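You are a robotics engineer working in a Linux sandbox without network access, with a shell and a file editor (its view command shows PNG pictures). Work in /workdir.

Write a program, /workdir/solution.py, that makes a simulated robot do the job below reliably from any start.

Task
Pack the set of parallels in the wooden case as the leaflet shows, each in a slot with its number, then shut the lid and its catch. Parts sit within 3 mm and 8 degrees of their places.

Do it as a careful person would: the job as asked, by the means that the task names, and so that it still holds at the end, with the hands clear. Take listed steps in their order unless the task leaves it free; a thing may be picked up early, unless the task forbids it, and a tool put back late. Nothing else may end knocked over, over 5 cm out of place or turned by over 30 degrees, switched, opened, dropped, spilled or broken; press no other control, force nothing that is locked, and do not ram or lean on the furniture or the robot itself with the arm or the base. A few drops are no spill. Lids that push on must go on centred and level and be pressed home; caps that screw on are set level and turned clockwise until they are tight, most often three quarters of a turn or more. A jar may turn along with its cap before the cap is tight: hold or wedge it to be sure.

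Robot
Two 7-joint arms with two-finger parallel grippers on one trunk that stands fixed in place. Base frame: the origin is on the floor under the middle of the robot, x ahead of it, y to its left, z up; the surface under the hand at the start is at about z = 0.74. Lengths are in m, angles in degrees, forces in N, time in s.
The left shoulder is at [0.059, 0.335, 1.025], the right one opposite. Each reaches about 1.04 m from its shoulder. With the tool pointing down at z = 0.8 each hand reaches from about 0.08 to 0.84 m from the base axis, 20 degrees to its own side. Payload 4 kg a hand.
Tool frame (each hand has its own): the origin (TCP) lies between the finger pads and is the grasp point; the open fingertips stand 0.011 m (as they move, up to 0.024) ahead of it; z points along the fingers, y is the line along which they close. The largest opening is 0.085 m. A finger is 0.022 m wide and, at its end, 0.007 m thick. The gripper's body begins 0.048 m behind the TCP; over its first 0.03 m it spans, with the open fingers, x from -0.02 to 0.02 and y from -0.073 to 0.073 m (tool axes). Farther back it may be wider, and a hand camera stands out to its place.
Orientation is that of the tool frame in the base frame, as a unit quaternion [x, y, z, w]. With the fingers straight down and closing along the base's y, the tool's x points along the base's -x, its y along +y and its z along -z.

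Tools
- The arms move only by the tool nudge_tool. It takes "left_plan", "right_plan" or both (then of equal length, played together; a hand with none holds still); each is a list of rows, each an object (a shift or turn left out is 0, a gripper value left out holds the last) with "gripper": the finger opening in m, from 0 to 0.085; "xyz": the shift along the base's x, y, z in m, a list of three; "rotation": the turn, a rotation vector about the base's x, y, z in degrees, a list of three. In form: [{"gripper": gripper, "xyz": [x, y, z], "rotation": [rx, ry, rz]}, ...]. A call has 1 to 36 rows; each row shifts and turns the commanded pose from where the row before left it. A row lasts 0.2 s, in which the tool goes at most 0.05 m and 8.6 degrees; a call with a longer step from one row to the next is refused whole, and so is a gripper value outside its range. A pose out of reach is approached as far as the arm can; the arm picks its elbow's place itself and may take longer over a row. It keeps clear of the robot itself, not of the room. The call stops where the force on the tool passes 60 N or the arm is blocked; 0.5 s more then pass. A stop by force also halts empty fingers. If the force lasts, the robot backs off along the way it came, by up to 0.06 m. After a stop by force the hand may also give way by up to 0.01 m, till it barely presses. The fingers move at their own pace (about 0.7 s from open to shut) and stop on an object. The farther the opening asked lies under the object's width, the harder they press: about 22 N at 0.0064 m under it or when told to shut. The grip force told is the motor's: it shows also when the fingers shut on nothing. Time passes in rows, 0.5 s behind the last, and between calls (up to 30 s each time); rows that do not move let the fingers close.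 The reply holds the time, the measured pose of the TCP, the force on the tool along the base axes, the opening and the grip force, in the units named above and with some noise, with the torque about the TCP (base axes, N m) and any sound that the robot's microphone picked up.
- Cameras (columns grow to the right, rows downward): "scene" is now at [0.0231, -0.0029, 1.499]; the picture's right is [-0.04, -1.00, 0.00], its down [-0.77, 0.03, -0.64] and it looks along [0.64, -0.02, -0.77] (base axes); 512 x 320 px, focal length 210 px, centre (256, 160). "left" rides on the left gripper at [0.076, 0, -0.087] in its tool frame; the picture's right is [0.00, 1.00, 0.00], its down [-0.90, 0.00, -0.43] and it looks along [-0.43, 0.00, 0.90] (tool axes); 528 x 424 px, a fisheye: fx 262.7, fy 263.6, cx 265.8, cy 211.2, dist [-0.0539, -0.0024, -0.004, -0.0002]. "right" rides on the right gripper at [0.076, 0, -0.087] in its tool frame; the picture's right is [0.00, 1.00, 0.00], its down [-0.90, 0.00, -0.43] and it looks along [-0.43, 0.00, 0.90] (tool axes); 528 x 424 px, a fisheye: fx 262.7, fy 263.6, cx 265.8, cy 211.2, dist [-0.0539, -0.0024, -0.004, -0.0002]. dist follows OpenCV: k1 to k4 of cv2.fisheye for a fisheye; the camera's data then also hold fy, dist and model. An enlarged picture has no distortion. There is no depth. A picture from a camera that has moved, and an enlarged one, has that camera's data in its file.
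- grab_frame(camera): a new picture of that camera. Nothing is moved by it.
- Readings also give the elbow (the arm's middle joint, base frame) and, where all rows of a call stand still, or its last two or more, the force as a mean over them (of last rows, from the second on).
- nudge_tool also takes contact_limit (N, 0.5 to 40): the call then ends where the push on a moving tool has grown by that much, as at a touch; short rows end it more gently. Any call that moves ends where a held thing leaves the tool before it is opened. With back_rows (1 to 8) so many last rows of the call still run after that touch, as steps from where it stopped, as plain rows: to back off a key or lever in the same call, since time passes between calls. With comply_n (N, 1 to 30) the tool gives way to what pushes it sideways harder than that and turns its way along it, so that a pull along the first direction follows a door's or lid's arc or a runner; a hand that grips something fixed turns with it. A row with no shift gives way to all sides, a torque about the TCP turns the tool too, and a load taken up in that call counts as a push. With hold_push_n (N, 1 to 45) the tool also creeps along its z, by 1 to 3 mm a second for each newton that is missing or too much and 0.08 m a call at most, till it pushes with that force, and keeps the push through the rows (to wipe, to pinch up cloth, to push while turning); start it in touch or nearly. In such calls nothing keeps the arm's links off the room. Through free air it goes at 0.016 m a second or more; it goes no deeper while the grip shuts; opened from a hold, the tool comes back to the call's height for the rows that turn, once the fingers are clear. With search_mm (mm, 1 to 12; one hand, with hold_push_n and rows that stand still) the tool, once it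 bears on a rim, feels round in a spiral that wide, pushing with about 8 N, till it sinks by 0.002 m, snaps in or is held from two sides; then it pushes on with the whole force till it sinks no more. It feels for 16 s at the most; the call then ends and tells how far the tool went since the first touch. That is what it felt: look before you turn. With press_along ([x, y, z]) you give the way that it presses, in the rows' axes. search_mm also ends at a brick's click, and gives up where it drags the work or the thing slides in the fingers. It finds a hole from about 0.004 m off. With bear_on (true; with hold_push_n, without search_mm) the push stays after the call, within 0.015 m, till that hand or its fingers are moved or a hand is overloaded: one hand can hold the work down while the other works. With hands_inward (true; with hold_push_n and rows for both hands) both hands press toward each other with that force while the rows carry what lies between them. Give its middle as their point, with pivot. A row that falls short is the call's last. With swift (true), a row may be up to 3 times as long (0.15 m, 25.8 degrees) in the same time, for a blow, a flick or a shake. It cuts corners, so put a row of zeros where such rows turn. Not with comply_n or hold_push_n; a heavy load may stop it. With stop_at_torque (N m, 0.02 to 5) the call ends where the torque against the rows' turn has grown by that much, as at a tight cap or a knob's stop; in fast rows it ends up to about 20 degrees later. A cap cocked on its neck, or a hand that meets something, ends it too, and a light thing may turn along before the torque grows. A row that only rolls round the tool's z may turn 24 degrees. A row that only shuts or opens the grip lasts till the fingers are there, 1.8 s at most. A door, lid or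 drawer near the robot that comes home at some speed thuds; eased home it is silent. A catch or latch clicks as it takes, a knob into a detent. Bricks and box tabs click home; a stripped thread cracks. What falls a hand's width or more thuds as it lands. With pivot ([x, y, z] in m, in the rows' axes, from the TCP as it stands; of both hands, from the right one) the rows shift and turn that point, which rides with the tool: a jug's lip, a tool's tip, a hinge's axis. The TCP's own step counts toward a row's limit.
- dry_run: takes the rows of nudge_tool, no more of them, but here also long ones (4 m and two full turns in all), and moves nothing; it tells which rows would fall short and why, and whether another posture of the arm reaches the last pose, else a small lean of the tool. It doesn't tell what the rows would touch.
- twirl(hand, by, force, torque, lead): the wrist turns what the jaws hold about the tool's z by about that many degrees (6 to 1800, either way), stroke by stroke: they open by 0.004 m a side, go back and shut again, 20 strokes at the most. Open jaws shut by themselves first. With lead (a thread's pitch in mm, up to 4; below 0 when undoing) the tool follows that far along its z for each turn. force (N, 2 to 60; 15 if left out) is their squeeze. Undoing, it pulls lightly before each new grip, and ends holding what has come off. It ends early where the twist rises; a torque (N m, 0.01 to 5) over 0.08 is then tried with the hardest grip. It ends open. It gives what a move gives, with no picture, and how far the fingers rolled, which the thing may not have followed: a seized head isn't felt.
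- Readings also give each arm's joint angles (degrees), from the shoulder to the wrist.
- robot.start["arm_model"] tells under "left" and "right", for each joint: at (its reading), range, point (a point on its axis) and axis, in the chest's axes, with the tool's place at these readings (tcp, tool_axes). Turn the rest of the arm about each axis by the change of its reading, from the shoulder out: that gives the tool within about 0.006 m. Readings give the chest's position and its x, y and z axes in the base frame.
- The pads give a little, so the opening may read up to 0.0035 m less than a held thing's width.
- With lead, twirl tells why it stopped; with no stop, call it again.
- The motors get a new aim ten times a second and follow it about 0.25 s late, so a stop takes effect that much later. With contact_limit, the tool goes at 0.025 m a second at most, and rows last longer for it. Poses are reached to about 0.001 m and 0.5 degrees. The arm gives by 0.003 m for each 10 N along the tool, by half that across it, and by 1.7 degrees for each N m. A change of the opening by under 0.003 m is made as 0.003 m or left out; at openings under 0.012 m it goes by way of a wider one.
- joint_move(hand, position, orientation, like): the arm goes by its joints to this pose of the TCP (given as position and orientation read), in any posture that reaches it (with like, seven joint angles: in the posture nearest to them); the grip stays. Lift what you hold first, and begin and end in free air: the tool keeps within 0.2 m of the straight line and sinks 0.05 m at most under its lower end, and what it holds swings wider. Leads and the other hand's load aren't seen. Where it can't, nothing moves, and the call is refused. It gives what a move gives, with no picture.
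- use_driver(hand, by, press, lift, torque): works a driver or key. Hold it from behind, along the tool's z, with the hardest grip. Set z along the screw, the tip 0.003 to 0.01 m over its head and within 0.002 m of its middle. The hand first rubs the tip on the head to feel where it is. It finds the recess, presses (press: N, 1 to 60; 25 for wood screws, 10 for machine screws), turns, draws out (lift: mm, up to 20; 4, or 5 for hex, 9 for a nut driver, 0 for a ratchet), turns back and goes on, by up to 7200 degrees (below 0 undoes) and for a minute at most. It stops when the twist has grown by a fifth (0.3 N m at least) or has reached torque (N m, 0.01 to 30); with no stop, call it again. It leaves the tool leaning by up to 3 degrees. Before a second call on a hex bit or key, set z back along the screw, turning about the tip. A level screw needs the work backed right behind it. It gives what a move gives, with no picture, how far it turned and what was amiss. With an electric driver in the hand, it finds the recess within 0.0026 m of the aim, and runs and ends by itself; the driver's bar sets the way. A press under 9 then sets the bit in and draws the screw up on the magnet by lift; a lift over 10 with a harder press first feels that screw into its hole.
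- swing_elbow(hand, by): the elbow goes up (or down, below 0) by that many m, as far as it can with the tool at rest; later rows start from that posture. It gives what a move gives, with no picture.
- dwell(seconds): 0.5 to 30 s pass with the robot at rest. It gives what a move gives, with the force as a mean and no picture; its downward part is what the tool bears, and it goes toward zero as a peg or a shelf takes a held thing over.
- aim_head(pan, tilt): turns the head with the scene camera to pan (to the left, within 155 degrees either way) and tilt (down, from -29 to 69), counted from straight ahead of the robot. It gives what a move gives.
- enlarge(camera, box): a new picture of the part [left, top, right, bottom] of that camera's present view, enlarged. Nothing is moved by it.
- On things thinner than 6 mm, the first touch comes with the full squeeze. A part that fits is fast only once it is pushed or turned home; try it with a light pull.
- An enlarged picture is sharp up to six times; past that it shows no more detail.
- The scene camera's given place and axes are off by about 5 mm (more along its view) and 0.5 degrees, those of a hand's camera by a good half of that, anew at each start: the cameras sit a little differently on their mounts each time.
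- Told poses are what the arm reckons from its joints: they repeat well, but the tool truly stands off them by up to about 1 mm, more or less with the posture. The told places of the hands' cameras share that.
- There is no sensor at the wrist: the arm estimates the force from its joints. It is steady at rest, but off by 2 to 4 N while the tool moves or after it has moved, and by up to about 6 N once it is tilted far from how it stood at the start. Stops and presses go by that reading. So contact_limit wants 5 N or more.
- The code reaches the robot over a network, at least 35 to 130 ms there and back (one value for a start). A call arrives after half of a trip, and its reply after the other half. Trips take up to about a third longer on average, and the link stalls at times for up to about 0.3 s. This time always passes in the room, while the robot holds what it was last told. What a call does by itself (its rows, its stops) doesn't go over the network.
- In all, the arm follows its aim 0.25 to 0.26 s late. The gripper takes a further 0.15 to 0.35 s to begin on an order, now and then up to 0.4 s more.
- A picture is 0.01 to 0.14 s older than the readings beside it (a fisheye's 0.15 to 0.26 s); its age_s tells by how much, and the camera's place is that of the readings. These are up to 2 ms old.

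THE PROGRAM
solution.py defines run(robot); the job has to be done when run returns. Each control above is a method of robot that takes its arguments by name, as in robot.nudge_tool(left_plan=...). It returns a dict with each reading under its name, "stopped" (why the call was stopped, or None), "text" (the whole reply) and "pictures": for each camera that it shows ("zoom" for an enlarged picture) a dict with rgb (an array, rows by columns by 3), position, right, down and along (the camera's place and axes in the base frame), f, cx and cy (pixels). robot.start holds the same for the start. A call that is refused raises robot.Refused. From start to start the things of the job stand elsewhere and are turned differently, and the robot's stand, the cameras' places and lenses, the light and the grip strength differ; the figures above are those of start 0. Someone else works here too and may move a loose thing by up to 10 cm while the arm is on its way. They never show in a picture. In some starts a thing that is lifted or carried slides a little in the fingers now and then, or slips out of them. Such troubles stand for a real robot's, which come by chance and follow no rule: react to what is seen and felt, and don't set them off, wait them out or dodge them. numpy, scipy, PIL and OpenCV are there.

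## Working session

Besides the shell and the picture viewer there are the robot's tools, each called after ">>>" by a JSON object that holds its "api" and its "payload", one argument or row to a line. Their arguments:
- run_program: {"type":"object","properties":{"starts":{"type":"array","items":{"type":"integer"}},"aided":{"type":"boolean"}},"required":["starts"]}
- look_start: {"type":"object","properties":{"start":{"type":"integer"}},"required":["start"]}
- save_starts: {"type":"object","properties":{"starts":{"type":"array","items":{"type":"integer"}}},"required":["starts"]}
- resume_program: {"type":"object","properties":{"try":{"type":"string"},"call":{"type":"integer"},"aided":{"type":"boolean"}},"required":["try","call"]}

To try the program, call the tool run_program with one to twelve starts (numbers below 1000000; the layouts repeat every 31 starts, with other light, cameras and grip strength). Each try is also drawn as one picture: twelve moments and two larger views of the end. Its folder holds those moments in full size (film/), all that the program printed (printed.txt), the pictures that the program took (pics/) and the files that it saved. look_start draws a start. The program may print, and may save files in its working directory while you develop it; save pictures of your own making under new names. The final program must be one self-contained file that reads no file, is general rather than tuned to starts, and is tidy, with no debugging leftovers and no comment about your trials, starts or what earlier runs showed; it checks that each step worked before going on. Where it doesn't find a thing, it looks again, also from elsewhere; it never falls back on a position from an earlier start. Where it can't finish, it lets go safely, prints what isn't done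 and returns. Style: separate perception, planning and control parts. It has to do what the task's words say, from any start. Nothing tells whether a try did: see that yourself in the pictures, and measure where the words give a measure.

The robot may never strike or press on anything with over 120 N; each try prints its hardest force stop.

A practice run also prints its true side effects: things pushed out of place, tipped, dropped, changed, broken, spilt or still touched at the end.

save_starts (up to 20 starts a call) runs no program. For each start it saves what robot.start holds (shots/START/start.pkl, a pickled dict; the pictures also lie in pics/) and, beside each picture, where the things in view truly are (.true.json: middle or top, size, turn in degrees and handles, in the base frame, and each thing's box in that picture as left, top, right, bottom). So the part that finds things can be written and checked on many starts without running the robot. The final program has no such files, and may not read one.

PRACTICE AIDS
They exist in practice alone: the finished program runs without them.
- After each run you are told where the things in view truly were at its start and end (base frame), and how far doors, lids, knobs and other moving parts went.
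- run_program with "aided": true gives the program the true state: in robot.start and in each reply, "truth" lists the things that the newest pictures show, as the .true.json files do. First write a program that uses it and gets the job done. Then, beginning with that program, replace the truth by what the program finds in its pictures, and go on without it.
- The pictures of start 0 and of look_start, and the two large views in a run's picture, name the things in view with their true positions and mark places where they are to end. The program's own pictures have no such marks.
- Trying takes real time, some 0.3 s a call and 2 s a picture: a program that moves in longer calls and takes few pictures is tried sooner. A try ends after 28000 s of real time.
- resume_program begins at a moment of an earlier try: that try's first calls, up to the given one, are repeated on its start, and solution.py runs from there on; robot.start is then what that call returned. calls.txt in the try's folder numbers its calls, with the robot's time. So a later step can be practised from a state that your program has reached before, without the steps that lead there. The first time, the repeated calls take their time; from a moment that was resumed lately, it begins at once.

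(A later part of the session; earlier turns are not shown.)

View /workdir/runs/038_start281/film.png

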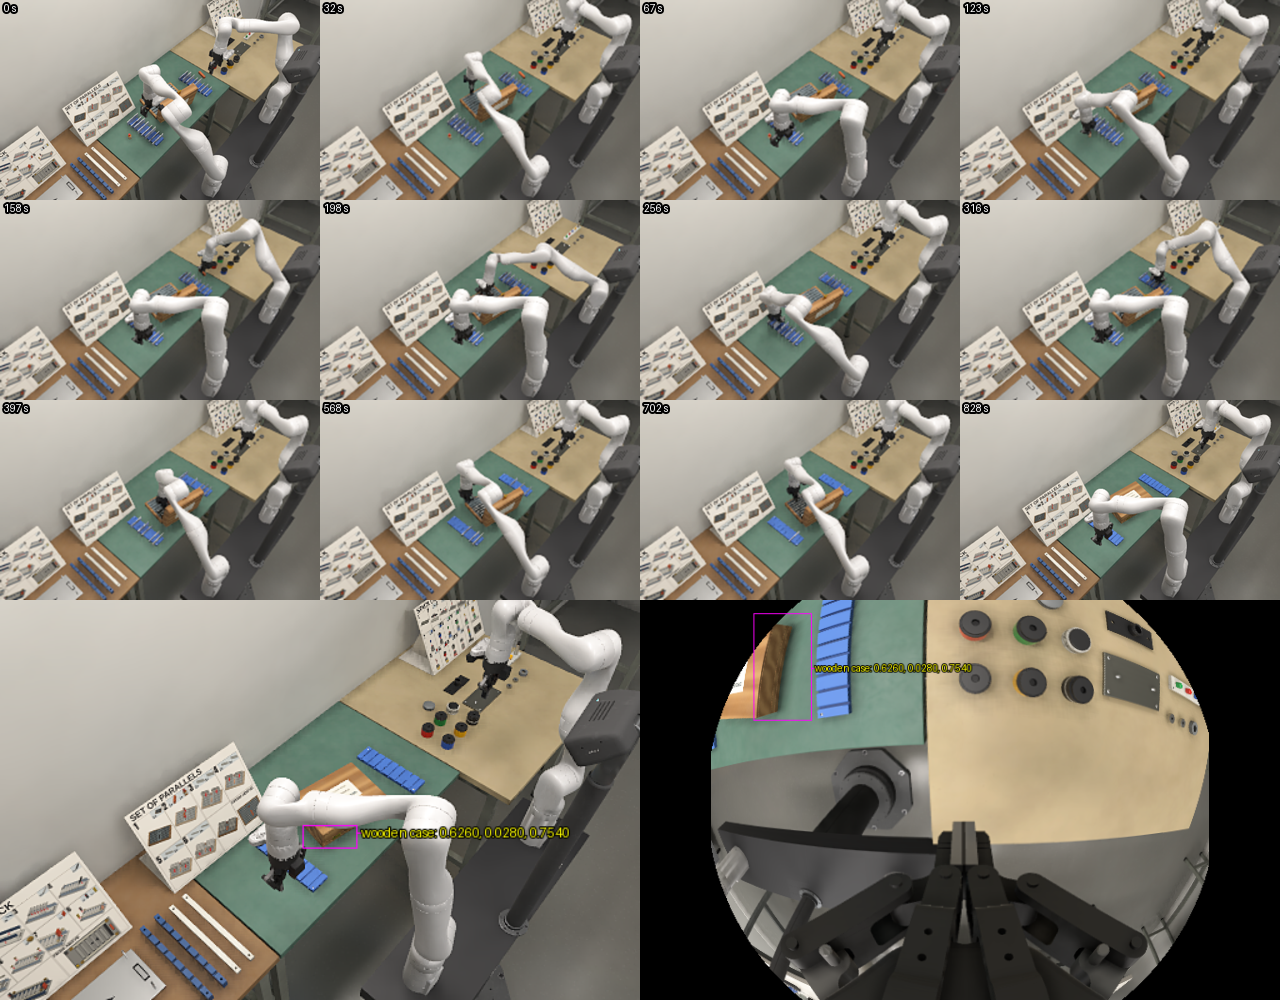

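```bash
cd /workdir && cat src/24_plan_case.py; for r in 031 032 033 036 037 038; do grep -H -A1 "   lid \[" runs/${r}_*/log.txt | grep -B1 thud | cut -c1-170; done; grep -h "   lid \[" runs/038_*/log.txt runs/037_*/log.txt
```

```text
# ---- the lid, the catch and the place of the case -------------------------------------
HASP_GAP = HASP_WIDTH + 16 * MM     # how far the fingers open around the hasp


def pinch_on_hasp(case, side, lid, lean):
    """The tool with its pads on the hasp's edges, and its wrist leaning toward the hinge."""
    axes = case.R @ turn([-lean, 0.0, 0.0]) @ turn(side * np.pi / 2 * UP) @ FINGERS_DOWN
    point = hasp_frame(case, lid, min(HASP_OPEN + (LID_OPEN - lid) / 2, HASP_STOP))([0.0, -28 * MM, 0.0])
    return Frame(point - (tip_reach(HASP_WIDTH) - 9 * MM) * axes[:, 2], axes)


def path_cost(reach, tools, opening, boxes_along):
    """A cost for a path of tool frames; infinite where it is out of reach or not clear."""
    poses = np.array([reach.pose(tool) for tool in tools])
    slack, balls = reach.slack(poses).min(), hand_balls(opening)
    if slack < 0:
        return np.inf
    room = min(reach.clearance(pose, balls, boxes)[0] for pose, boxes in zip(poses, boxes_along))
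    return np.exp(-slack / 0.4) + np.exp(-room / (4 * MM)) if room > 0 else np.inf


def plan_lid(reaches, bench):
    """An arm and the tool frames by which it lowers the lid by its hasp; or None.

    The lid turns farther than a hand can turn with it, so the hasp pivots between the pads.
    """
    fixed, plans = bench.boxes(lid=False), []
    angles = np.r_[np.linspace(LID_OPEN, 8 * DEG, 25), np.linspace(7, -1, 26) * DEG]
    for reach, side, first, last in itertools.product(
            reaches, (-1, 1), np.arange(-50, 71, 10) * DEG, np.arange(-50, 21, 10) * DEG):
        if last <= first:
            states = np.c_[angles, last + (first - last) * angles / LID_OPEN]
            some = states[[0, 5, 10, 15, 20, 25, 47]]
            cost = path_cost(reach, [pinch_on_hasp(bench.case, side, *state) for state in some], HASP_GAP,
                             (fixed + lid_boxes(bench.case, angle)[:-1] for angle, _ in some))
            plans.append((cost + 0.2 * (first ** 2 + last ** 2) + 0.1 * (last - first), reach, side, states))
    cost, reach, side, states = min(plans, key=lambda plan: plan[0])
    tools = [pinch_on_hasp(bench.case, side, *state) for state in states]
    log(plan=('lid', round(cost, 2), reach.shoulder[1], [round(np.arctan2(-t.R[:, 2] @ bench.case.R[:, 1], -t.R[2, 2]) / DEG) for t in tools[::50]]))
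    return None if np.isinf(cost) else (reach, tools)


def finger_on_hasp(case, axes, hasp):
    """The shut fingers with an edge of their tips on the outside of the hasp."""
    edge = hasp_frame(case, 0.0, hasp)([0.0, -24 * MM, 2 * MM])
    inward = axes[:, 0] * np.sign(axes[:, 0] @ case.R[:, 1])
    return Frame(edge - FINGER_WIDTH / 2 * inward - tip_reach(0.0) * axes[:, 2], axes)


def plan_catch(reaches, bench):
    """An arm and the tool frames by which it folds the hasp down and presses it home; or None."""
    boxes, plans = bench.boxes(lid=False) + lid_boxes(bench.case, 0.0)[:-1], []
    for reach, side, tilt, lean in itertools.product(
            reaches, (-1, 1), np.arange(-40, 41, 10) * DEG, np.array([4, 8, 20]) * DEG):
        swing = turn([lean, 0.0, 0.0]) @ turn([0.0, tilt, 0.0]) @ turn(side * np.pi / 2 * UP)
        axes = bench.case.R @ swing @ FINGERS_DOWN
        tools = [finger_on_hasp(bench.case, axes, hasp * DEG) for hasp in range(110, -11, -10)]
        cost = path_cost(reach, tools[:-1:11] + tools[6:7], 0.0, itertools.repeat(boxes))
        plans.append((cost + tilt ** 2 + lean, reach, tools))
    cost, reach, tools = min(plans, key=lambda plan: plan[0])
    log(plan=('catch', round(cost, 2), reach.shoulder[1], (bench.case.R.T @ tools[0].R[:, 2]).round(2)))
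    return None if np.isinf(cost) else (reach, tools)


def is_workable(reaches, bench):
    """Whether the arms reach all that is left to do at the case where it stands."""
    packed = replace(bench, parts=[])
    return (all(go_straight(reaches, bench, PARALLELS[size]) for size in SIZES[-1:] + SIZES[:-1])
            and plan_lid(reaches, packed) is not None and plan_catch(reaches, packed) is not None)


def plan_case_shifts(reaches, bench, spare):
    """Shifts of the case, one after the other, that bring it within reach with some way to spare."""
    things = bench.fixtures() + [part.box() for part in bench.loose()]
    foot = case_box(bench.case).points(0.015)
    shell = np.vstack([foot, lid_boxes(bench.case, LID_OPEN)[2].points(0.015)])
    least = min([12 * MM] + [box.distance(shell).min() for box in things])

    def is_clear(legs):
        stops = np.cumsum([0 * UP] + legs, axis=0)
        swept = np.concatenate([shell + np.linspace(a, b, 8)[:, None] for a, b in zip(stops, stops[1:])])
        return (min(box.distance(swept).min() for box in things) >= least
                and bench.top.distance(foot + stops[-1]).max() < 0)

    shifts = [np.array([-x, y, 0.0]) for x in np.arange(0, 0.25, 0.025) for y in np.arange(-2, 3) * 0.025]
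    for short, shift in itertools.product((spare, 0.0), sorted(shifts, key=np.linalg.norm)):
        ways = [[shift]] + [[shift * [share, 1, 0], shift * [1 - share, 0, 0]] for share in (0.6, 0.3, 0)]
        legs = next(filter(is_clear, ways), None) if shift.any() else []
        short_of_goal = bench.case.shifted(shift + [short, 0, 0])
        if legs is not None and is_workable(reaches, bench.with_case_at(short_of_goal)):
            return legs
    return []


def drag_stages(legs):
    """The shifts from its first place at which a dragged case is looked at."""
    steps = [np.tile(leg / count, (count, 1)) for leg in legs
             for count in [int(np.ceil(np.linalg.norm(leg) / (10 * MM)))] if count]
    return np.cumsum(np.vstack(steps), axis=0)


def plan_drag(reaches, bench, shift):
    """The move that shifts the case with the seated oilstone for a handle, or None."""
    stone, grips, moves = bench.packed(STONE)[0], top_grips(STONE) + long_grips(STONE), []
    later = bench.with_case_at(bench.case.shifted(shift))
    for reach in reaches:
        for grip, (cost, start) in zip(grips, takings(reach, bench, stone, grips)):
            goal = start.shifted(shift)
            cost += rate(reach, [goal @ grip.tool], np.outer([0, LIFT], UP), hand_balls(grip.opening),
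                         later.boxes(without=later.packed(STONE)[0]))[0]
            moves.append(Move(reach, stone, grip, start, goal, stone.seat, cost + grip.cost))
    return cheapest(moves)


runs/038_start281/log.txt: 802.0 v101   lid [-2.3, -0.4, -2.1, 0.0, -2.0, 0.1] [-8.8  1.7  2.2] 0.026
runs/038_start281/log.txt- 803.8 v101 !! left None ['heard: thud'] False [ 23.4  63.2 -11.3  50.   19.1  51.2 -25.5]
 815.2 v101   lid [-3.4, 0.1, 0.9, -0.2, -0.5, 0.1] [-8.4 -4.3  2.5] 0.026
 817.7 v108   lid [-1.9, 0.0, 1.4, -0.0, -0.6, -0.1] [-2.4  3.7 -0.9] 0.0258
 802.0 v101   lid [-2.3, -0.4, -2.1, 0.0, -2.0, 0.1] [-8.8  1.7  2.2] 0.026
 839.1 v094   lid [-2.8, 0.2, 0.4, 0.0, -1.4, -0.3] [-2.9  2.9  2.1] 0.026
1036.3 v131   lid [-2.5, 0.4, 1.0, -0.4, -0.6, -0.0] [-5.9 -0.7  2.7] 0.026
 951.9 v107   lid [-0.6, -0.1, 1.3, -0.3, -0.2, -0.0] [ 8.5 -0.4 -0.1] 0.0261
 827.0 v089   lid [-1.0, 0.4, 1.1, 0.2, -0.6, -0.1] [-1.9  3.9  2.8] 0.026
 957.0 v105   lid [-2.7, 0.1, 2.8, 0.1, -0.5, -0.3] [-3.1  4.7 -1. ] 0.026
 935.9 v104   lid [3.9, -0.0, 1.4, -0.1, 0.4, 0.1] [-7.8 -4.1 -2.4] 0.0259
 806.9 v089   lid [-2.2, 0.3, 0.9, 0.1, -0.5, -0.1] [-1.9 -6.2  1.1] 0.0258
 859.7 v094   lid [-4.0, 0.3, 1.3, 0.1, -0.5, 0.1] [-6.2 -6.4  5. ] 0.026
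 912.6 v098   lid [2.8, 0.4, -0.4, 0.4, 0.4, 0.1] [ 3.5 -3.5  0.5] 0.0261
 754.3 v102   lid [-2.9, -0.3, 2.0, -0.1, -0.3, -0.0] [-0.9  1.8  1.4] 0.0259
 773.3 v100   lid [-3.7, 0.8, 0.8, -0.3, -1.1, 0.1] [-6.1  2.9  0.9] 0.0258
 905.1 v103   lid [-3.2, 0.2, 1.3, 0.0, -0.9, 0.0] [-5.7  5.6 -1.3] 0.026
 782.2 v104   lid [-2.3, 0.2, 1.7, -0.2, -0.8, -0.1] [-2.1 -3.8 -0.3] 0.026
 912.2 v102   lid [4.5, -0.3, 1.4, -0.1, 1.6, 0.3] [-5.6 -2.3  1.6] 0.026
 834.5 v103   lid [-3.7, -0.4, -0.0, 0.1, -1.4, -0.2] [-4.3 -0.7  2.2] 0.0261
 800.0 v096   lid [-3.6, -0.1, 1.6, -0.1, -0.7, 0.1] [-8.4  2.  -0.7] 0.0259
 860.2 v095   lid [-3.8, 0.2, 0.3, -0.1, -1.5, 0.0] [-5.6  4.5  2.2] 0.026
 758.3 v107   lid [-3.7, -0.1, 1.2, -0.2, -0.6, -0.0] [-3.6 -2.5  1.8] 0.0259
 803.1 v102   lid [1.4, -0.2, 1.3, 0.0, 0.3, 0.1] [-0.7 -2.3 -0.7] 0.026
1061.9 v128   lid [-3.2, -0.1, 2.7, -0.0, -0.9, -0.2] [-5.9 -5.1 -0.9] 0.026
```

```bash
cd /workdir && cat src/30_arm.py src/50_pack.py
```

```text
# ======================================================================================
# Control
# ======================================================================================
TIME_LIMIT = 2400.0                 # seconds, after which no further mending is begun


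@contextmanager
def attempt():
    """Lets the work go on after a step that did not work."""
    try:
        yield
    except Trouble as trouble:
        print(f'Trouble: {trouble}.')
        log('TROUBLE', trouble)


class Arm:
    """One arm with its gripper and camera."""

    def __init__(self, robot, hand):
        self.robot, self.hand, self.reading = robot, hand, robot.start
        model = robot.start['arm_model'][hand]
        chest = Frame(np.array(robot.start['chest position']), np.array(robot.start['chest axes']).T)
        self.reach = Reach(chest(model['point'][1]))
        self.side = np.sign(self.reach.shoulder[1])
        self.roll_sign = np.sign(np.dot(model['axis'][6], model['tool_axes'][2]))
        self.load = None                # the part in the fingers, in the tool's frame
        self.way_out = np.zeros(3)      # the shift that frees it from where it was taken
        self.clicks = 0
        self.opening = float(self.read('grip_width'))
        self.aim = self.measured_pose()
        self.mount, self.tint = Frame(np.zeros(3)), None
        self.first_view = self.view(robot.start['pictures'][hand])
        self.tint = self.first_view.tint = bench_tint(self.first_view)

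    def read(self, name):
        return np.array(self.reading[f'{self.hand}_{name}'])

    @property
    def tool(self):
        return Frame(self.read('position'), Rotation.from_quat(self.read('orientation')).as_matrix())

    def measured_pose(self):
        roll = self.roll_sign * self.read('joint angles')[6] * DEG
        return frame_pose(self.tool, self.reach.outward(self.tool.p) - roll)

    def balls(self):
        points = np.zeros((0, 3)) if self.load is None else self.load.box().points(15 * MM)
        return np.vstack([hand_balls(self.opening), np.c_[points, np.zeros(len(points))]])

    # ---- moving ----
    def order(self, control, **arguments):
        """Calls one of the robot's controls, and keeps the reading."""
        try:
            self.reading = getattr(self.robot, control)(**arguments)
        except self.robot.Refused as refusal:
            raise Trouble(f'a move of the {self.hand} arm was refused ({refusal})')

    def play(self, poses, opening=None, **options):
        """Runs one row for each pose; tells whether it got to the end without a stop."""
        for first in range(0, len(poses), 36):
            part = np.vstack([self.aim, poses[first:first + 36]])
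            axes = Rotation.from_matrix(pose_axes(part))
            turns = (axes[1:] * axes[:-1].inv()).as_rotvec(degrees=True)
            rows = [{'xyz': shift.tolist(), 'rotation': spin.tolist()}
                    for shift, spin in zip(np.diff(part[:, :3], axis=0), turns)]
            if opening is not None and first == 0:
                self.opening = rows[0]['gripper'] = float(opening)
            self.order('nudge_tool', **{f'{self.hand}_plan': rows}, **options)
            log(reply=self.reading, arm=self)
            self.clicks += 'click' in self.reading['text']
            stopped = self.reading['stopped'] or 'out of reach' in self.reading['text']
            self.aim = frame_pose(self.tool, self.measured_pose()[3]) if stopped else part[-1]
            self.feel_load()
            if stopped:
                return False
        return True

    def feel_load(self):
        if self.load is not None and self.read('grip_width') < self.opening - 2.5 * MM:
            kind = self.load.kind
            self.release(self.opening + 3 * MM)
            raise Slipped(kind, self.tool.p, 'slipped out of the fingers')

    def rows_through(self, poses, speed):
        """Row poses along straight lines through the poses, eased at every corner."""
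        rows, start = [], self.aim
        for goal in poses:
            d = goal - start
            count = max(np.linalg.norm(d[:3]) / (0.2 * speed),
                        (abs(d[3]) + np.linalg.norm(d[4:])) / (8 * DEG))
            count = int(np.ceil(count)) + 1
            pace = np.minimum(np.minimum(np.arange(count), np.arange(count)[::-1]) + 1, 2.0)
            rows.extend(start + np.cumsum(pace)[:, None] / pace.sum() * d)
            start = goal
        return rows

    def follow(self, poses, speed=0.2, opening=None, rest=0, **options):
        rows = self.rows_through(poses, speed)
        return self.play(np.array(rows + rows[-1:] * rest), opening, **options)

    def steer(self, frames, speed=0.05, **options):
        """Takes the tool through nearby frames, making up for how far it lags behind its aim."""
        lag = self.aim - frame_pose(self.tool, self.aim[3])
        return self.follow([frame_pose(f, self.aim[3]) + lag for f in frames], speed, **options)

    def sweep(self, frames, **options):
        """Takes the tool along a curve without halting, one row to a frame."""
        lag = self.aim - frame_pose(self.tool, self.aim[3])
        poses = [frame_pose(f, self.aim[3]) + lag for f in frames]
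        return self.play(np.array(poses + poses[-1:]), **options)

    def shift(self, by, speed=0.08, **options):
        return self.follow([self.aim + np.r_[by, 0, 0, 0]], speed, **options)

    def travel(self, goal, boxes, opening=None, rest=0, **care):
        """Goes to a pose through free air, first drawing out what it has just taken."""
        start, self.way_out = self.aim + np.r_[self.way_out, 0, 0, 0], np.zeros(3)
        balls = self.balls() if opening is None else np.vstack([self.balls(), hand_balls(opening)])
        route = find_route(self.reach, start, goal, balls, boxes, **care)
        if pose_distance(self.aim, start) > 0:
            self.follow([start], 0.08)
        self.raise_elbow()
        if not self.follow(route, 0.2 if self.load is None else 0.15, opening, rest):
            raise Trouble(f'the {self.hand} arm was stopped on its way')
        self.raise_elbow()

    def raise_elbow(self):
        poses = self.aim[None]
        sag = self.reach.joints(poses, pose_axes(poses))[0][0, 2] - self.read('elbow')[2]
        if sag > 0.03:
            self.order('swing_elbow', hand=self.hand, by=float(sag))
            log('  elbow', self.hand, sag)
            self.feel_load()

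    def is_twisted(self):
        """Whether the shoulder or the wrist is turned back to front, which leaves little range."""
        angles = self.read('joint angles')
        return abs(angles[0]) > 90 or abs(angles[4]) > 150 or angles[5] < 0

    def untwist(self):
        if self.is_twisted() and self.load is None:
            like = [0, 20, 0, 85, 0, 75, float(self.read('joint angles')[6])]
            log('UNTWIST', self.hand, self.read('joint angles'))
            with attempt():
                self.order('joint_move', hand=self.hand, position=self.tool.p.tolist(),
                           orientation=self.read('orientation').tolist(), like=like)
                self.aim = self.measured_pose()

    # ---- gripping ----
    def pinch(self, width):
        """Shuts the fingers, and tells whether they hold something of that width."""
        self.play(np.array([self.aim] * 2), 0.0)
        self.opening = float(self.read('grip_width'))
        log('  pinch', self.opening, self.read('wrist_force'))
        return abs(self.opening - width) < 2 * MM

    def release(self, opening):
        self.load = None
        self.play(np.array([self.aim] * 2), opening)

    # ---- looking ----
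    def view(self, picture):
        """A view of a picture just taken, its camera's place reckoned from this arm's tool."""
        axes = np.array([picture['right'], picture['down'], picture['along']]).T @ CAMERA_AXES.T
        log(picture=picture, arm=self)
        return View({**picture, 'position': self.tool.p + axes @ CAMERA_PLACE}, self.mount, self.tint,
                    finger_boxes(self.tool, self.opening))

    def look(self):
        return self.view(self.robot.grab_frame(camera=self.hand)['pictures'][self.hand])

    def zoom(self, points):
        """An enlarged picture of the points."""
        camera = self.tool @ Frame(CAMERA_PLACE, CAMERA_AXES) @ self.mount
        pixels = self.first_view.pixels(camera.local(points))
        size = np.array(self.first_view.rgb.shape[1::-1])
        low, high = np.clip(pixels.min(axis=0), 0, size), np.clip(pixels.max(axis=0), 0, size)
        half = np.clip((high - low).max() / 2 + 4, 70, size.min() / 2 - 1)
        middle = np.clip((low + high) / 2, half, size - half)
        box = [int(v) for v in np.r_[middle - half, middle + half]]
        return self.view(self.robot.enlarge(camera=self.hand, box=box)['pictures']['zoom'])


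class Packer(Scout):
    """Brings the parts into the case."""

    def grasp(self, arm, move, in_air=False):
        """Looks at a part closely, and takes it between the fingers; the way to draw it out."""
        bench, grip, kind = self.bench, move.grip, move.part.kind
        out = ways_out([move.start @ grip.tool], [LIFT])[0, 0]
        over = arm.reach.pose(move.start.shifted(out) @ grip.tool)
        arm.travel(over, self.boxes_for(arm), grip.opening, rest=2)
        view = arm.zoom(kind.box(move.start).grown(9 * MM).points())
        if in_air:
            giver = self.other(arm)
            screens, freedom = finger_boxes(giver.tool, giver.opening), leeway(1.5, 1.5, 1.5, 1.5, 1.5, 1.5)
        else:
            bench.take(move.part)
            screens, freedom = bench.screens(), leeway(2, 1.5, 0.3, 0, 0.1, 1)
        frame, clear = fit_part([view], kind, move.start, freedom, screens)
        log('TAKE', kind.name, arm.hand, show(move.start.inverse() @ frame), round(clear, 2), 'cost', round(move.cost, 2), 'grip', show(grip.tool)[:3])
        if clear < 0.3:
            raise Lost(kind, move.start.p, 'is not where it was')
        if not in_air:
            frame.p[2] = move.start.p[2]
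        tool = frame @ grip.tool
        reached = arm.steer([tool.shifted(2 * out / 3), tool], contact_limit=12, rest=1)
        held = grip.tool.inverse()
        held = held.shifted(((arm.tool.inverse() @ frame).p - held.p) * [1, 0, 1])
        if not (reached and arm.pinch(grip.width)):
            arm.release(grip.opening)
            arm.shift(out)
            raise Lost(kind, frame.p, 'did not come between the fingers')
        arm.load = Part(kind, held)
        return out

    def carry(self, arm, tool, rest=2):
        """Takes the tool with its load to a frame, low over the bench and away from its edges."""
        bench = self.bench
        hazard = partial(bench.hazard, scatter=30 * MM) if arm.load.kind.is_round else bench.hazard
        arm.travel(arm.reach.pose(tool), bench.boxes(), rest=rest, hazard=hazard, gates=bench.gates())

    def hand_over(self, giver, move):
        """Holds a part out, and lets the other arm take it; returns that arm."""
        taker, onward = self.other(giver), move.onward
        self.carry(giver, move.goal @ move.grip.tool)
        start = giver.tool @ giver.load.frame @ move.goal.inverse() @ onward.start
        try:
            self.grasp(taker, replace(onward, start=start), in_air=True)
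        except Lost as trouble:
            giver.follow([giver.aim])
            raise Trouble(trouble)
        giver.release(move.grip.opening)
        giver.shift(-40 * MM * giver.tool.R[:, 2])
        return self.use(taker)

    def measure_case(self, arm, points, screens=()):
        """Looks at the case around some points; the view, and whether the case was there."""
        bench, middle = self.bench, points.mean(axis=0)
        ahead = (2 * middle + arm.tool(CAMERA_PLACE)) / 3
        marks = ARROWS[np.argsort(np.linalg.norm((bench.case(ARROWS) - ahead)[:, :2], axis=1))[:9]]
        view = arm.zoom(np.vstack([points, bench.case(marks + 8 * MM * unit(marks - marks.mean(axis=0)))]))
        case = refine_case(view, bench.case, middle, bench.screens() + list(screens))
        log('  case', show(case and bench.case.inverse() @ case))
        if case is not None:
            bench.place_case(case)
        return view, case is not None

    def watch(self, arm):
        """Measures the held part and the case under it; the part's frame in the tool's."""
        kind, frame = arm.load.kind, arm.tool @ arm.load.frame
        box = kind.box(frame).grown(2 * MM)
        view, found = self.measure_case(arm, box.grown(4 * MM).points(), [box])
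        return arm.tool.inverse() @ fit_held(view, kind, frame), found

    def insert(self, arm, held, goal):
        """Lowers the held part into its seat, and tells whether it went all the way."""
        over, *rest = plan_insertion(arm.reach, arm.load.kind, goal, held)
        for tools, limit in (([over], 12), ([over], 12), (rest, 20)):
            free = arm.steer(tools, 0.02, rest=1, contact_limit=limit)
            log('  stage', free, show(held.inverse() @ tools[-1].inverse() @ arm.tool @ held), arm.read('wrist_force'))
            if not free:
                arm.shift(HOVER * UP)
                raise Trouble(f'the {arm.load.kind.name} met something over its place')
        arm.shift(-13 * MM * UP, 0.02, rest=1, contact_limit=15)
        log('  seat', show(goal.inverse() @ arm.tool @ held), arm.read('wrist_force'))
        return goal.local(arm.tool(held.p))[2] < 2.6 * MM

    def hold_at_door(self, arm, seat):
        """Brings the held part near a seat and measures both; the seat's frame in the case's."""
        bench, kind, grip = self.bench, arm.load.kind, Grip(arm.load.frame.inverse(), arm.opening)
        for _ in range(3):
            cost, goal = placings(arm.reach, bench, arm.load, bench.case @ kind.seat(seat), [grip])[0]
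            if np.isinf(cost):
                raise Trouble(f'the place of the {kind.name} is out of reach')
            place = bench.case.inverse() @ goal
            self.carry(arm, goal.shifted(door_shift(bench.case, goal)) @ grip.tool)
            held, found = self.watch(arm)
            if found:
                return place, held
            self.find_case_again(self.other(arm))
            self.use(arm)
        raise Trouble(f'the place of the {kind.name} could not be seen')

    def deliver(self, arm, seat):
        """Puts the held part into one of its seats.

        A block that has one end on the rim stands safely there, and is later taken anew.
        """
        bench, kind, grip = self.bench, arm.load.kind, Grip(arm.load.frame.inverse(), arm.opening)
        place, held = self.hold_at_door(arm, seat)
        for _ in range(3):
            arm.steer([(bench.case @ place).shifted(HOVER * UP) @ held.inverse()], rest=2, contact_limit=12)
            held, _ = self.watch(arm)
            if self.insert(arm, held, bench.case @ place) or not kind.is_round:
                break
            arm.shift(10 * MM * UP)
        else:
            raise Trouble(f'the {kind.name} does not go into its place')
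        self.let_go(arm, arm.tool.shifted(1.5 * MM * UP), seat, grip.opening)

    def let_go(self, arm, tool, seat, opening):
        """Leaves the held part in a seat, with the tool about at a frame, and looks whether it sits there."""
        bench, kind = self.bench, arm.load.kind
        part = Part(kind, bench.case @ kind.seat(seat), seat)
        lean = RELEASE_LEAN * (kind in map(PARALLELS.get, SIZES[1:])) * bench.case.R[:, 0]
        arm.steer([tool.turned(lean, part.frame(-kind.height * UP))])
        arm.release(opening)
        arm.shift(28 * MM * UP)
        bench.parts.append(part)
        self.inspect(arm, part)

    def inspect(self, arm, part):
        """Makes sure, by a look from the side, that a packed part sits in its seat."""
        bench, kind, frame = self.bench, part.kind, None
        for sides in (90, -90), (45, -45, 135, -135):
            points = part.box().grown(6 * MM).points()
            eyes = eyes_around(part.frame.p, 0.15, [heading(part.frame.yaw + a * DEG) for a in sides])
            poses = vantages(arm.reach, arm.aim, points, eyes, arm.balls(), bench.boxes(), bench.lid_boxes())
            for pose in itertools.islice(poses, 1):
                arm.travel(pose, bench.boxes(), rest=2)
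                view, found = self.measure_case(arm, points)
                frame = find_at_seat(view, kind, part.frame, bench.screens(without=part)) if found else None
                if frame is part.frame:
                    return
                if not found:
                    self.find_case_again(arm)
        bench.take(part)
        if frame is None:
            raise Lost(kind, part.frame.p, 'is not in its place')
        bench.parts.append(Part(kind, frame, astray=True))
        raise Trouble(f'the {kind.name} does not sit right in its place')

    def set_down(self, arm, goals):
        """Puts the held part on the bench, at the first of some frames that the arm reaches."""
        bench, kind, grip = self.bench, arm.load.kind, Grip(arm.load.frame.inverse(), arm.opening)
        for goal in goals:
            cost, goal = placings(arm.reach, bench, arm.load, goal, [grip])[0]
            if np.isfinite(cost):
                self.carry(self.use(arm), goal.shifted(LIFT * UP) @ grip.tool, rest=0)
                arm.steer([goal.shifted(-MM * UP) @ grip.tool], rest=1, contact_limit=8)
                arm.release(grip.opening)
                arm.shift(LIFT * UP)
                if goal.R[2, 2] < 0.999:
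                    raise Lost(kind, goal.p, 'was laid down')
                return bench.note(kind, goal)
        arm.shift((TABLE_Z - arm.tool.p[2]) * UP, 0.025, contact_limit=8)
        arm.release(grip.opening)
        arm.shift(LIFT * UP)
        raise Lost(kind, arm.tool.p, 'was laid down where it was')

    def empty_hands(self):
        """Stands what a hand holds on the bench, or else lays it there."""
        for arm in self.arms:
            if arm.load is not None:
                kind, held = arm.load.kind, arm.load.frame
                hanging = Frame(arm.tool.p, FINGERS_DOWN @ held.R)
                laid = [spot.shifted(5 * MM * UP) for frame in (on_its_side(kind, hanging), hanging)
                        for spot in free_spots(self.bench, kind, frame)]
                self.set_down(arm, free_spots(self.bench, kind, Frame(arm.tool.p)) + laid)

    def shove(self, arm, nudge):
        """Shifts a part that no hand can take; it has to be looked for afterwards."""
        arm.travel(arm.reach.pose(nudge.tool.shifted(LIFT * UP)), self.bench.boxes(), 0.0, rest=1)
        self.bench.take(nudge.part)
        if nudge.on_top:
            arm.steer([nudge.tool.shifted(-3 * MM * UP)], contact_limit=5)
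            arm.shift(nudge.shift, 0.03, hold_push_n=8, press_along=(-UP).tolist())
            arm.aim = arm.measured_pose()
        elif arm.steer([nudge.tool], rest=1, contact_limit=6):
            arm.shift(nudge.shift, 0.03, contact_limit=8)
        gone = arm.tool.p - nudge.tool.p
        log('PUSH', 'drag' if nudge.on_top else 'behind', (nudge.shift / MM).round(), 'tool z', nudge.tool.R[:, 2].round(2), 'went', (gone / MM).round(), arm.read('wrist_force'))
        arm.shift(LIFT * UP)
        raise Pushed(nudge.part.kind, nudge.part.box().frame.p + 0.8 * gone, 'had to be pushed')

    def move_one(self, kind):
        """Takes a loose part of a kind to its seat, or else to a better place on the bench."""
        bench, moves = self.bench, plan_next(self.reaches, self.bench, kind)
        if not moves:
            part = bench.loose(kind)[-1]
            bench.take(part)
            raise Lost(kind, part.box().frame.p, 'is out of reach')
        busy = min(self.arms, key=lambda arm: level_distance(arm.aim, bench.case.p))
        move = max(moves, key=lambda move: move.reach is busy.reach)
        arm = self.arm_of(move.reach)
        move.part.tries += 1
        if isinstance(move, Nudge):
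            return self.shove(arm, move)
        slide = slide_clear(bench, move.part)
        out = self.grasp(arm, move)
        if move.seat is not None and stands_in(move.part, move.goal):
            tool = nearest_like(move.part.kind, move.goal, move.start) @ arm.load.frame.inverse()
            return self.let_go(arm, tool, move.seat, move.grip.opening)
        if slide.any() and not arm.shift(slide, 0.025, contact_limit=10):
            arm.release(move.grip.opening)
            arm.shift(out)
            raise Lost(move.part.kind, arm.tool.p, 'is stuck under the lid')
        arm.way_out = out
        if move.onward is not None:
            self.deliver(self.hand_over(arm, move), move.onward.seat)
        elif move.seat is not None:
            self.deliver(arm, move.seat)
        else:
            self.set_down(arm, [move.goal])

    def pack(self, kind):
        """Fills the seats of a kind, mending what goes wrong unless the same goes wrong too often."""
        bench, lost, troubles = self.bench, None, []
        while bench.free_seats(kind):
            self.check_time()
            texts = [str(trouble) for trouble in troubles]
            stuck = any(texts.count(str(trouble)) >= trouble.patience for trouble in troubles)
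            if stuck and lost is None or len(troubles) > 15:
                raise Trouble(f'the {kind.name} could not be packed')
            try:
                self.empty_hands()
                last, lost = lost, None
                if last is not None:
                    self.search(last.kind, last.point)
                elif bench.loose(kind):
                    self.move_one(kind)
                else:
                    self.search(kind)
            except Missing:
                raise
            except Trouble as trouble:
                print(f'Trouble: {trouble}.')
                log('TROUBLE', trouble)
                troubles.append(trouble)
                lost = trouble if isinstance(trouble, Lost) else None
```

```bash
cd /workdir && sed -n 195,450p src/12_see_parts.py
```

```text
    """A frame with a given x axis and a level y axis."""
    y = unit(np.cross(UP, x) + 1e-9)
    return Frame(origin, np.array([x, y, np.cross(x, y)]).T)


def gaps(points, boxes):
    return np.min([box.distance(points) for box in boxes], axis=0)


def block_edges(half, step):
    """Points along the twelve edges of a block, and for each the axis along which it runs."""
    points, runs = [], []
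    for run, signs in itertools.product(range(3), itertools.product((-1, 1), repeat=2)):
        ticks = np.linspace(-1, 1, int(2 * half[run] / step) + 2)[1:-1]
        points += [np.insert(np.array(signs, float), run, tick) * half for tick in ticks]
        runs += [run] * len(ticks)
    return np.array(points), np.array(runs)


class Clues:
    """An enlarged picture, with what the known things hide in it and which edges they explain."""

    def __init__(self, view, fixtures, parts):
        self.view, size = view, np.array(view.rgb.shape[1::-1])
        grid = np.dstack(np.meshgrid(*[np.arange(1, count, 3) for count in size]))
        rays = unit(np.dstack([(grid - view.centre) / view.focal, np.ones(grid.shape[:2])])) @ view.camera.R.T
        boxes = [part.box() for part in parts]
        depth = np.min([box.entry(view.camera.p, rays) for box in fixtures + boxes + view.fingers], axis=0)
        self.depth = cv2.resize(np.float32(np.minimum(depth, 2)), size, interpolation=cv2.INTER_NEAREST)
        known = np.zeros(size[::-1], bool)
        for box in boxes:
            points = box.frame(block_edges(box.half, MM)[0])
            pixels = view.project(points[self.open(points[None])[0]])
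            columns, rows = pixels.round().clip(0, size - 1).astype(int).T
            known[rows, columns] = True
        self.fresh = np.float32(1 - 0.85 * spread(known, 3))

    def open(self, points):
        """Whether no known thing hides the points."""
        depth = np.linalg.norm(points - self.view.camera.p, axis=-1)
        return depth < self.view.sample(self.depth, points) + 3 * MM

    def edges(self, points, along):
        """How clearly edges show at the points, and how much that tells."""
        return self.view.edges(points, along), self.open(points) * self.view.sample(self.fresh, points)


def free_edges(clues, length, colours, solids):
    """Frames on edges of a length and colour that no known thing explains, x along them."""
    ends = []
    for a, b in itertools.combinations([clue.view for clue in clues], 2):
        normals = unit(np.cross(b.lines[:, 0], b.lines[:, 1]))
        depths = normals @ (b.camera.p - a.camera.p) / (a.lines @ normals.T)
        ends.append((a.camera.p + a.lines[:, :, None] * depths[..., None]).swapaxes(1, 2).reshape(-1, 2, 3))
    ends = np.vstack(ends)
    middles, spans = ends.mean(axis=1), ends[:, 1] - ends[:, 0]
    sizes = np.linalg.norm(spans, axis=1)
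    heights = middles[:, 2] - TABLE_Z
    likely = (heights > 0) & (heights < 0.11) & (sizes > 0.25 * length) & (sizes < 1.1 * length)
    likely[likely] = gaps(middles[likely], solids) > 0.5 * MM
    if not likely.any():
        return []
    middles, ways = middles[likely, None][:30000], unit(spans[likely, None])[:30000]
    points = middles + ways * np.linspace(-length, length, 81)[:, None]
    clear, weight = np.array([clue.edges(points, ways) for clue in clues]).swapaxes(0, 1)
    clear *= [clue.view.sample(np.float32(spread(clue.view.mask(colours), 3)), points) for clue in clues]
    support = ((clear * weight).sum(axis=0) + 0.1) / (weight.sum(axis=0) + 1)
    scores = sliding_window_view(support, 45, axis=1) @ np.r_[-2, -2, np.ones(41), -2, -2] / 41
    frames = []
    for k in np.argsort(-scores.max(axis=1))[:600]:
        middle, way = points[k, scores[k].argmax() + 22], ways[k, 0]
        tips = middle + np.outer([-0.5, 0.5], length * way)
        apart = (np.abs(frame.local(tips) * [0.04, 1, 1]).max() > 2.5 * MM for frame in frames)
        if len(frames) < 24 and all(apart):
            frames.append(frame_along(middle, way))
    return frames


def rate_blocks(clues, kind, frames):
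    """How much blocks at some frames explain of the pictures.

    Steel faces that look up are bright and plain, with clear edges; the others mirror the bench.
    """
    half = np.array(kind.size) / 2
    axes = np.array([frame.R for frame in frames])
    middles = np.array([frame.p for frame in frames]) - half[2] * axes[:, :, 2]
    local, runs = block_edges(half, 5 * MM)
    normals = np.sign(local) * (1 - np.eye(3)[runs])
    inner = half * list(itertools.product(np.linspace(-0.9, 0.9, 10), (-1, 1), (-0.65, -0.2, 0.2, 0.65)))
    total = 0.0
    for clue in clues:
        eyes = np.einsum('ni,nij->nj', clue.view.camera.p - middles, axes)[:, None]
        facing = normals * unit(eyes - local)
        expected = 0.12 + 0.3 * np.clip(normals * axes[:, None, 2] * (facing > 0), 0, 1).max(axis=-1)
        points = middles[:, None] + local @ axes.transpose(0, 2, 1)
        clear, weight = clue.edges(points, axes[:, :, runs].swapaxes(1, 2))
        total = total + ((clear - expected) * weight * np.clip(facing.max(axis=-1) / 0.25, 0, 1)).sum(axis=1)
        points, side = middles[:, None] + inner @ axes.transpose(0, 2, 1), np.sign(inner[:, 1])
        weight = clue.open(points) * np.clip(side * axes[:, 2:, 1], 0, 1) * (side * unit(eyes)[..., 1] > 0.25)
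        clear = np.maximum(*[clue.view.edges(points, axes[:, None, :, run]) for run in (0, 2)])
        total = total - (clear * weight).sum(axis=1)
    return total / len(clues) / 40


def resting_frames(edge, run, kind, solids, floors):
    """Frames in which a block rests on known things, with an edge along one of its axes there."""
    half, order = np.array(kind.size) / 2, np.roll(np.arange(3), run)
    axes = np.vstack([edge.R @ turn(np.outer(np.arange(0, 360, 3) * DEG, [1, 0, 0]))[:, :, order]] * 2)
    corners = np.repeat([[0, 1, 1], [0, -1, 1]], 120, axis=0)[:, order] * half
    middles = edge.p - np.einsum('nij,nj->ni', axes, corners)
    points = middles[:, None] + Box(Frame(np.zeros(3)), half).points(12 * MM) @ axes.transpose(0, 2, 1)
    near = [boxes[:1] + [box for box in boxes if box.distance(edge.p) < 0.11] for boxes in (floors, solids)]
    under, around = [gaps(points, boxes).min(axis=1) for boxes in near]
    rests = (under > -2.5 * MM) & (around < 4 * MM)
    return [Frame(middle + half[2] * R[:, 2], R) for middle, R in zip(middles[rests], axes[rests])]


def nudged_frames(part):
    """Frames in which an upright part may be after a knock: slid along or tipped sideways."""
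    foot = part.frame(-part.kind.height * UP)
    return [part.frame.turned(roll * DEG * part.frame.R[:, 0], foot).shifted(slide * MM * part.frame.R[:, 0])
            for roll in np.arange(-24, 24.1, 1.5) for slide in range(-20, 21, 4)]


def bottle_guesses(views, near, screens):
    """Frames in which the pictures may show the oil bottle, by its red cap and amber body."""
    def carve(colours, middle, half):
        masks = [blanked(view, view.mask(colours), screens) for view in views]
        patch = Patch(Frame(np.r_[middle[:2], TABLE_Z]), (half, half), 1.5 * MM)
        points = patch.points + np.arange(0, 0.09, 1.5 * MM)[:, None, None, None] * UP
        flat = points.reshape(-1, points.shape[2], 3)
        votes = np.sum([view.sample(mask, flat) > 0.5 for view, mask in zip(views, masks)], axis=0)
        return points, votes.reshape(points.shape[:3])

    points, votes = carve(('cap', 'stone'), near, 0.12)
    fill = uniform_filter(votes ** 2.0, 7) - uniform_filter(votes ** 2.0, 21)
    if fill.max() < 1:
        return []
    cap = points[np.unravel_index(fill.argmax(), fill.shape)]
    cap = points[(np.linalg.norm(points - cap, axis=-1) < 12 * MM) & (votes == votes.max())].mean(axis=0)
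    points, votes = carve(('oil',), cap, 0.04)
    body = points[(np.linalg.norm(points - cap, axis=-1) < 40 * MM) & (votes >= max(votes.max(), 2))]
    ways = [UP, *unit((cap - body.mean(axis=0)) * [[1, 1, 1], [1, 1, 0]])] if len(body) else [UP]
    return [frame_along(cap + CAP_HEIGHT / 2 * way, way) @ Frame(np.zeros(3), turn([0.0, np.pi / 2, 0.0]))
            for way in ways]


def flipped(kind, frame):
    return frame @ Frame(-kind.height * UP, turn([np.pi, 0.0, 0.0]))


def ink_under_top(views, kind, frame):
    """How much print shows where a parallel has its number, just under its top."""
    ink = []
    for view in views:
        face = np.array([0.0, np.sign(frame.local(view.camera.p)[1]) * kind.size[1] / 2, -5 * MM])
        patch = Patch(frame @ Frame(face, turn([np.pi / 2, 0.0, 0.0])), (7 * MM, 1.5 * MM), 0.25 * MM)
        ink.append(brightness(view.colours(patch.points)).std())
    return np.median(ink)


def settled(kind, frame):
    """The frame made level and set on the floor under it, as far as it nearly is so."""
    corners, axis = kind.box(frame).points(), np.abs(frame.R[2]).argmax()
    level = frame.turned(upturn(frame.R[:, axis] * np.sign(frame.R[2, axis])), corners.mean(axis=0))
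    if np.linalg.norm(kind.box(level).points() - corners, axis=1).max() > 2 * MM:
        return frame
    rises = FLOORS - kind.box(level).points()[:, 2].min()
    rise = rises[np.abs(rises).argmin()]
    return level.shifted(rise * UP) if abs(rise) < 2 * MM else level


def colour_share(views, kind, frame, screens):
    """How much of a block's uppermost face the pictures show, and in the block's colour."""
    half, axis = np.array(kind.size) / 2, np.abs(frame.R[2]).argmax()
    out = np.eye(3)[axis]
    face = Box(kind.box(frame).frame @ Frame(np.sign(frame.R[2, axis]) * half * out), (half - MM) * (1 - out))
    points = face.points(4 * MM)[None]
    return np.mean([view.sample(view.mask(kind.colours), points) * view.shows(points, screens)
                    for view in views])


def find_bottle(views, near, screens):
    """The frame of the oil bottle, however it lies, if some close pictures show it; or None."""
    fits = [fit_part(views, BOTTLE, guess, leeway(2, 2, 3, 6, 6, 6), screens)
            for guess in bottle_guesses(views, near, screens)]
    frame, clear = max(fits, key=lambda fit: fit[1], default=(None, 0.0))
    return settled(BOTTLE, frame) if clear > 0.33 else None


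def is_rightly_sized(clues, kind, frame):
    """Whether no parallel of the next size explains the pictures clearly better."""
    rivals = [rate_blocks(clues, other, [frame, frame @ Frame((other.height - kind.height) * UP)]).max()
              for other in PARALLELS.values() if 0 < abs(other.height - kind.height) < 5 * MM]
    return kind is STONE or max(rivals) < rate_blocks(clues, kind, [frame])[0] + 0.03


def seem_moved(views, bench):
    """The loose blocks whose places some close pictures show, but not the blocks themselves."""
    clues = [Clues(view, bench.furniture(), []) for view in views]
    return [part for part in bench.loose() if not part.kind.is_round
            and sum(view.shows(part.frame.p, bench.screens(without=part), 40) for view in views) > 1
            and rate_blocks(clues, part.kind, [part.frame])[0] < 0.12]


def seen_leans(views, bench):
    """Each packed parallel with its frame in some close pictures: upright, or tipped in its slot."""
    clues = [Clues(view, bench.furniture(), []) for view in views]
    for part in bench.packed(*PARALLELS.values()):
        seat = bench.case @ part.kind.seat(part.seat)
        frames = [seat, tipped(part.kind, seat, -1), tipped(part.kind, seat, 1)]
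        yield part, frames[np.argmax(rate_blocks(clues, part.kind, frames) + [0.05, 0, 0])]


def fallen_home(clues, bench):
    """The blocks that the bench lacks and that show in their seats."""
    parts = [Part(kind, bench.case @ kind.seat(seat))
             for kind in bench.missing() for seat in bench.free_seats(kind)]
    return [part for part in parts if rate_blocks(clues, part.kind, [part.frame])[0] > 0.2]


def find_block(views, bench):
    """A block that the bench lacks and some close pictures show, or None.

    A seated parallel also looks like one that leans, with the edge of a slot for its own.
    """
    solids, floors, screens = bench.boxes(), bench.boxes(sunk=RECESS_DEPTH), bench.screens()
    clues = [Clues(view, bench.furniture(), bench.parts) for view in views]
    edges, guesses, fits = cache(partial(free_edges, clues, solids=solids)), [], []
    for kind in bench.missing()[:4]:
        groups = [(0.0, resting_frames(edge, run, kind, solids, floors))
                  for run in ((0,) if kind is STONE else (0, 2))
                  for edge in edges(kind.size[run], kind.colours)]
        groups += [(0.1, nudged_frames(part)) for part in bench.former
                   if part.kind is kind and any(view.shows(part.frame.p) for view in views)]
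        for bonus, frames in groups:
            rates = rate_blocks(clues, kind, frames) if frames else np.zeros(1)
            if rates.max() > 0.02:
                guesses.append((rates.max() + bonus, bonus, kind, frames[rates.argmax()]))
    for _, bonus, kind, guess in sorted(guesses, key=lambda guess: -guess[0])[:6]:
        frame = settled(kind, fit_part(views, kind, guess, leeway(2, 0.6, 0.6, 2, 0.7, 0.5), screens)[0])
        rate = rate_blocks(clues, kind, [frame])[0]
        log('  guess', kind.name, round(_, 2), round(rate, 2), kind.box(frame).frame.p.round(3), frame.R[2].round(2), round(float(colour_share(views, kind, frame, screens)), 2), is_rightly_sized(clues, kind, frame))
        if (rate > 0.2 and colour_share(views, kind, frame, screens) > 0.25
                and is_rightly_sized(clues, kind, frame)):
            fits.append((rate + bonus + 0.04 * (np.abs(frame.R[2]).max() > 0.9999), kind, frame))
    seated = next(iter(fallen_home(clues, bench)), None)
    fits = [fit for fit in fits if seated is None or abs(fit[2].R[2, 1]) < 0.2]
    if not fits:
        return seated
    rate, kind, frame = max(fits, key=lambda fit: fit[0])
    log(rate=rate)
    ways, lying = (frame, flipped(kind, frame)), kind is not STONE and abs(frame.R[2, 2]) < 0.9
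    return Part(kind, max(ways, key=lambda way: ink_under_top(views, kind, way) if lying else way.R[2, 2]))
```

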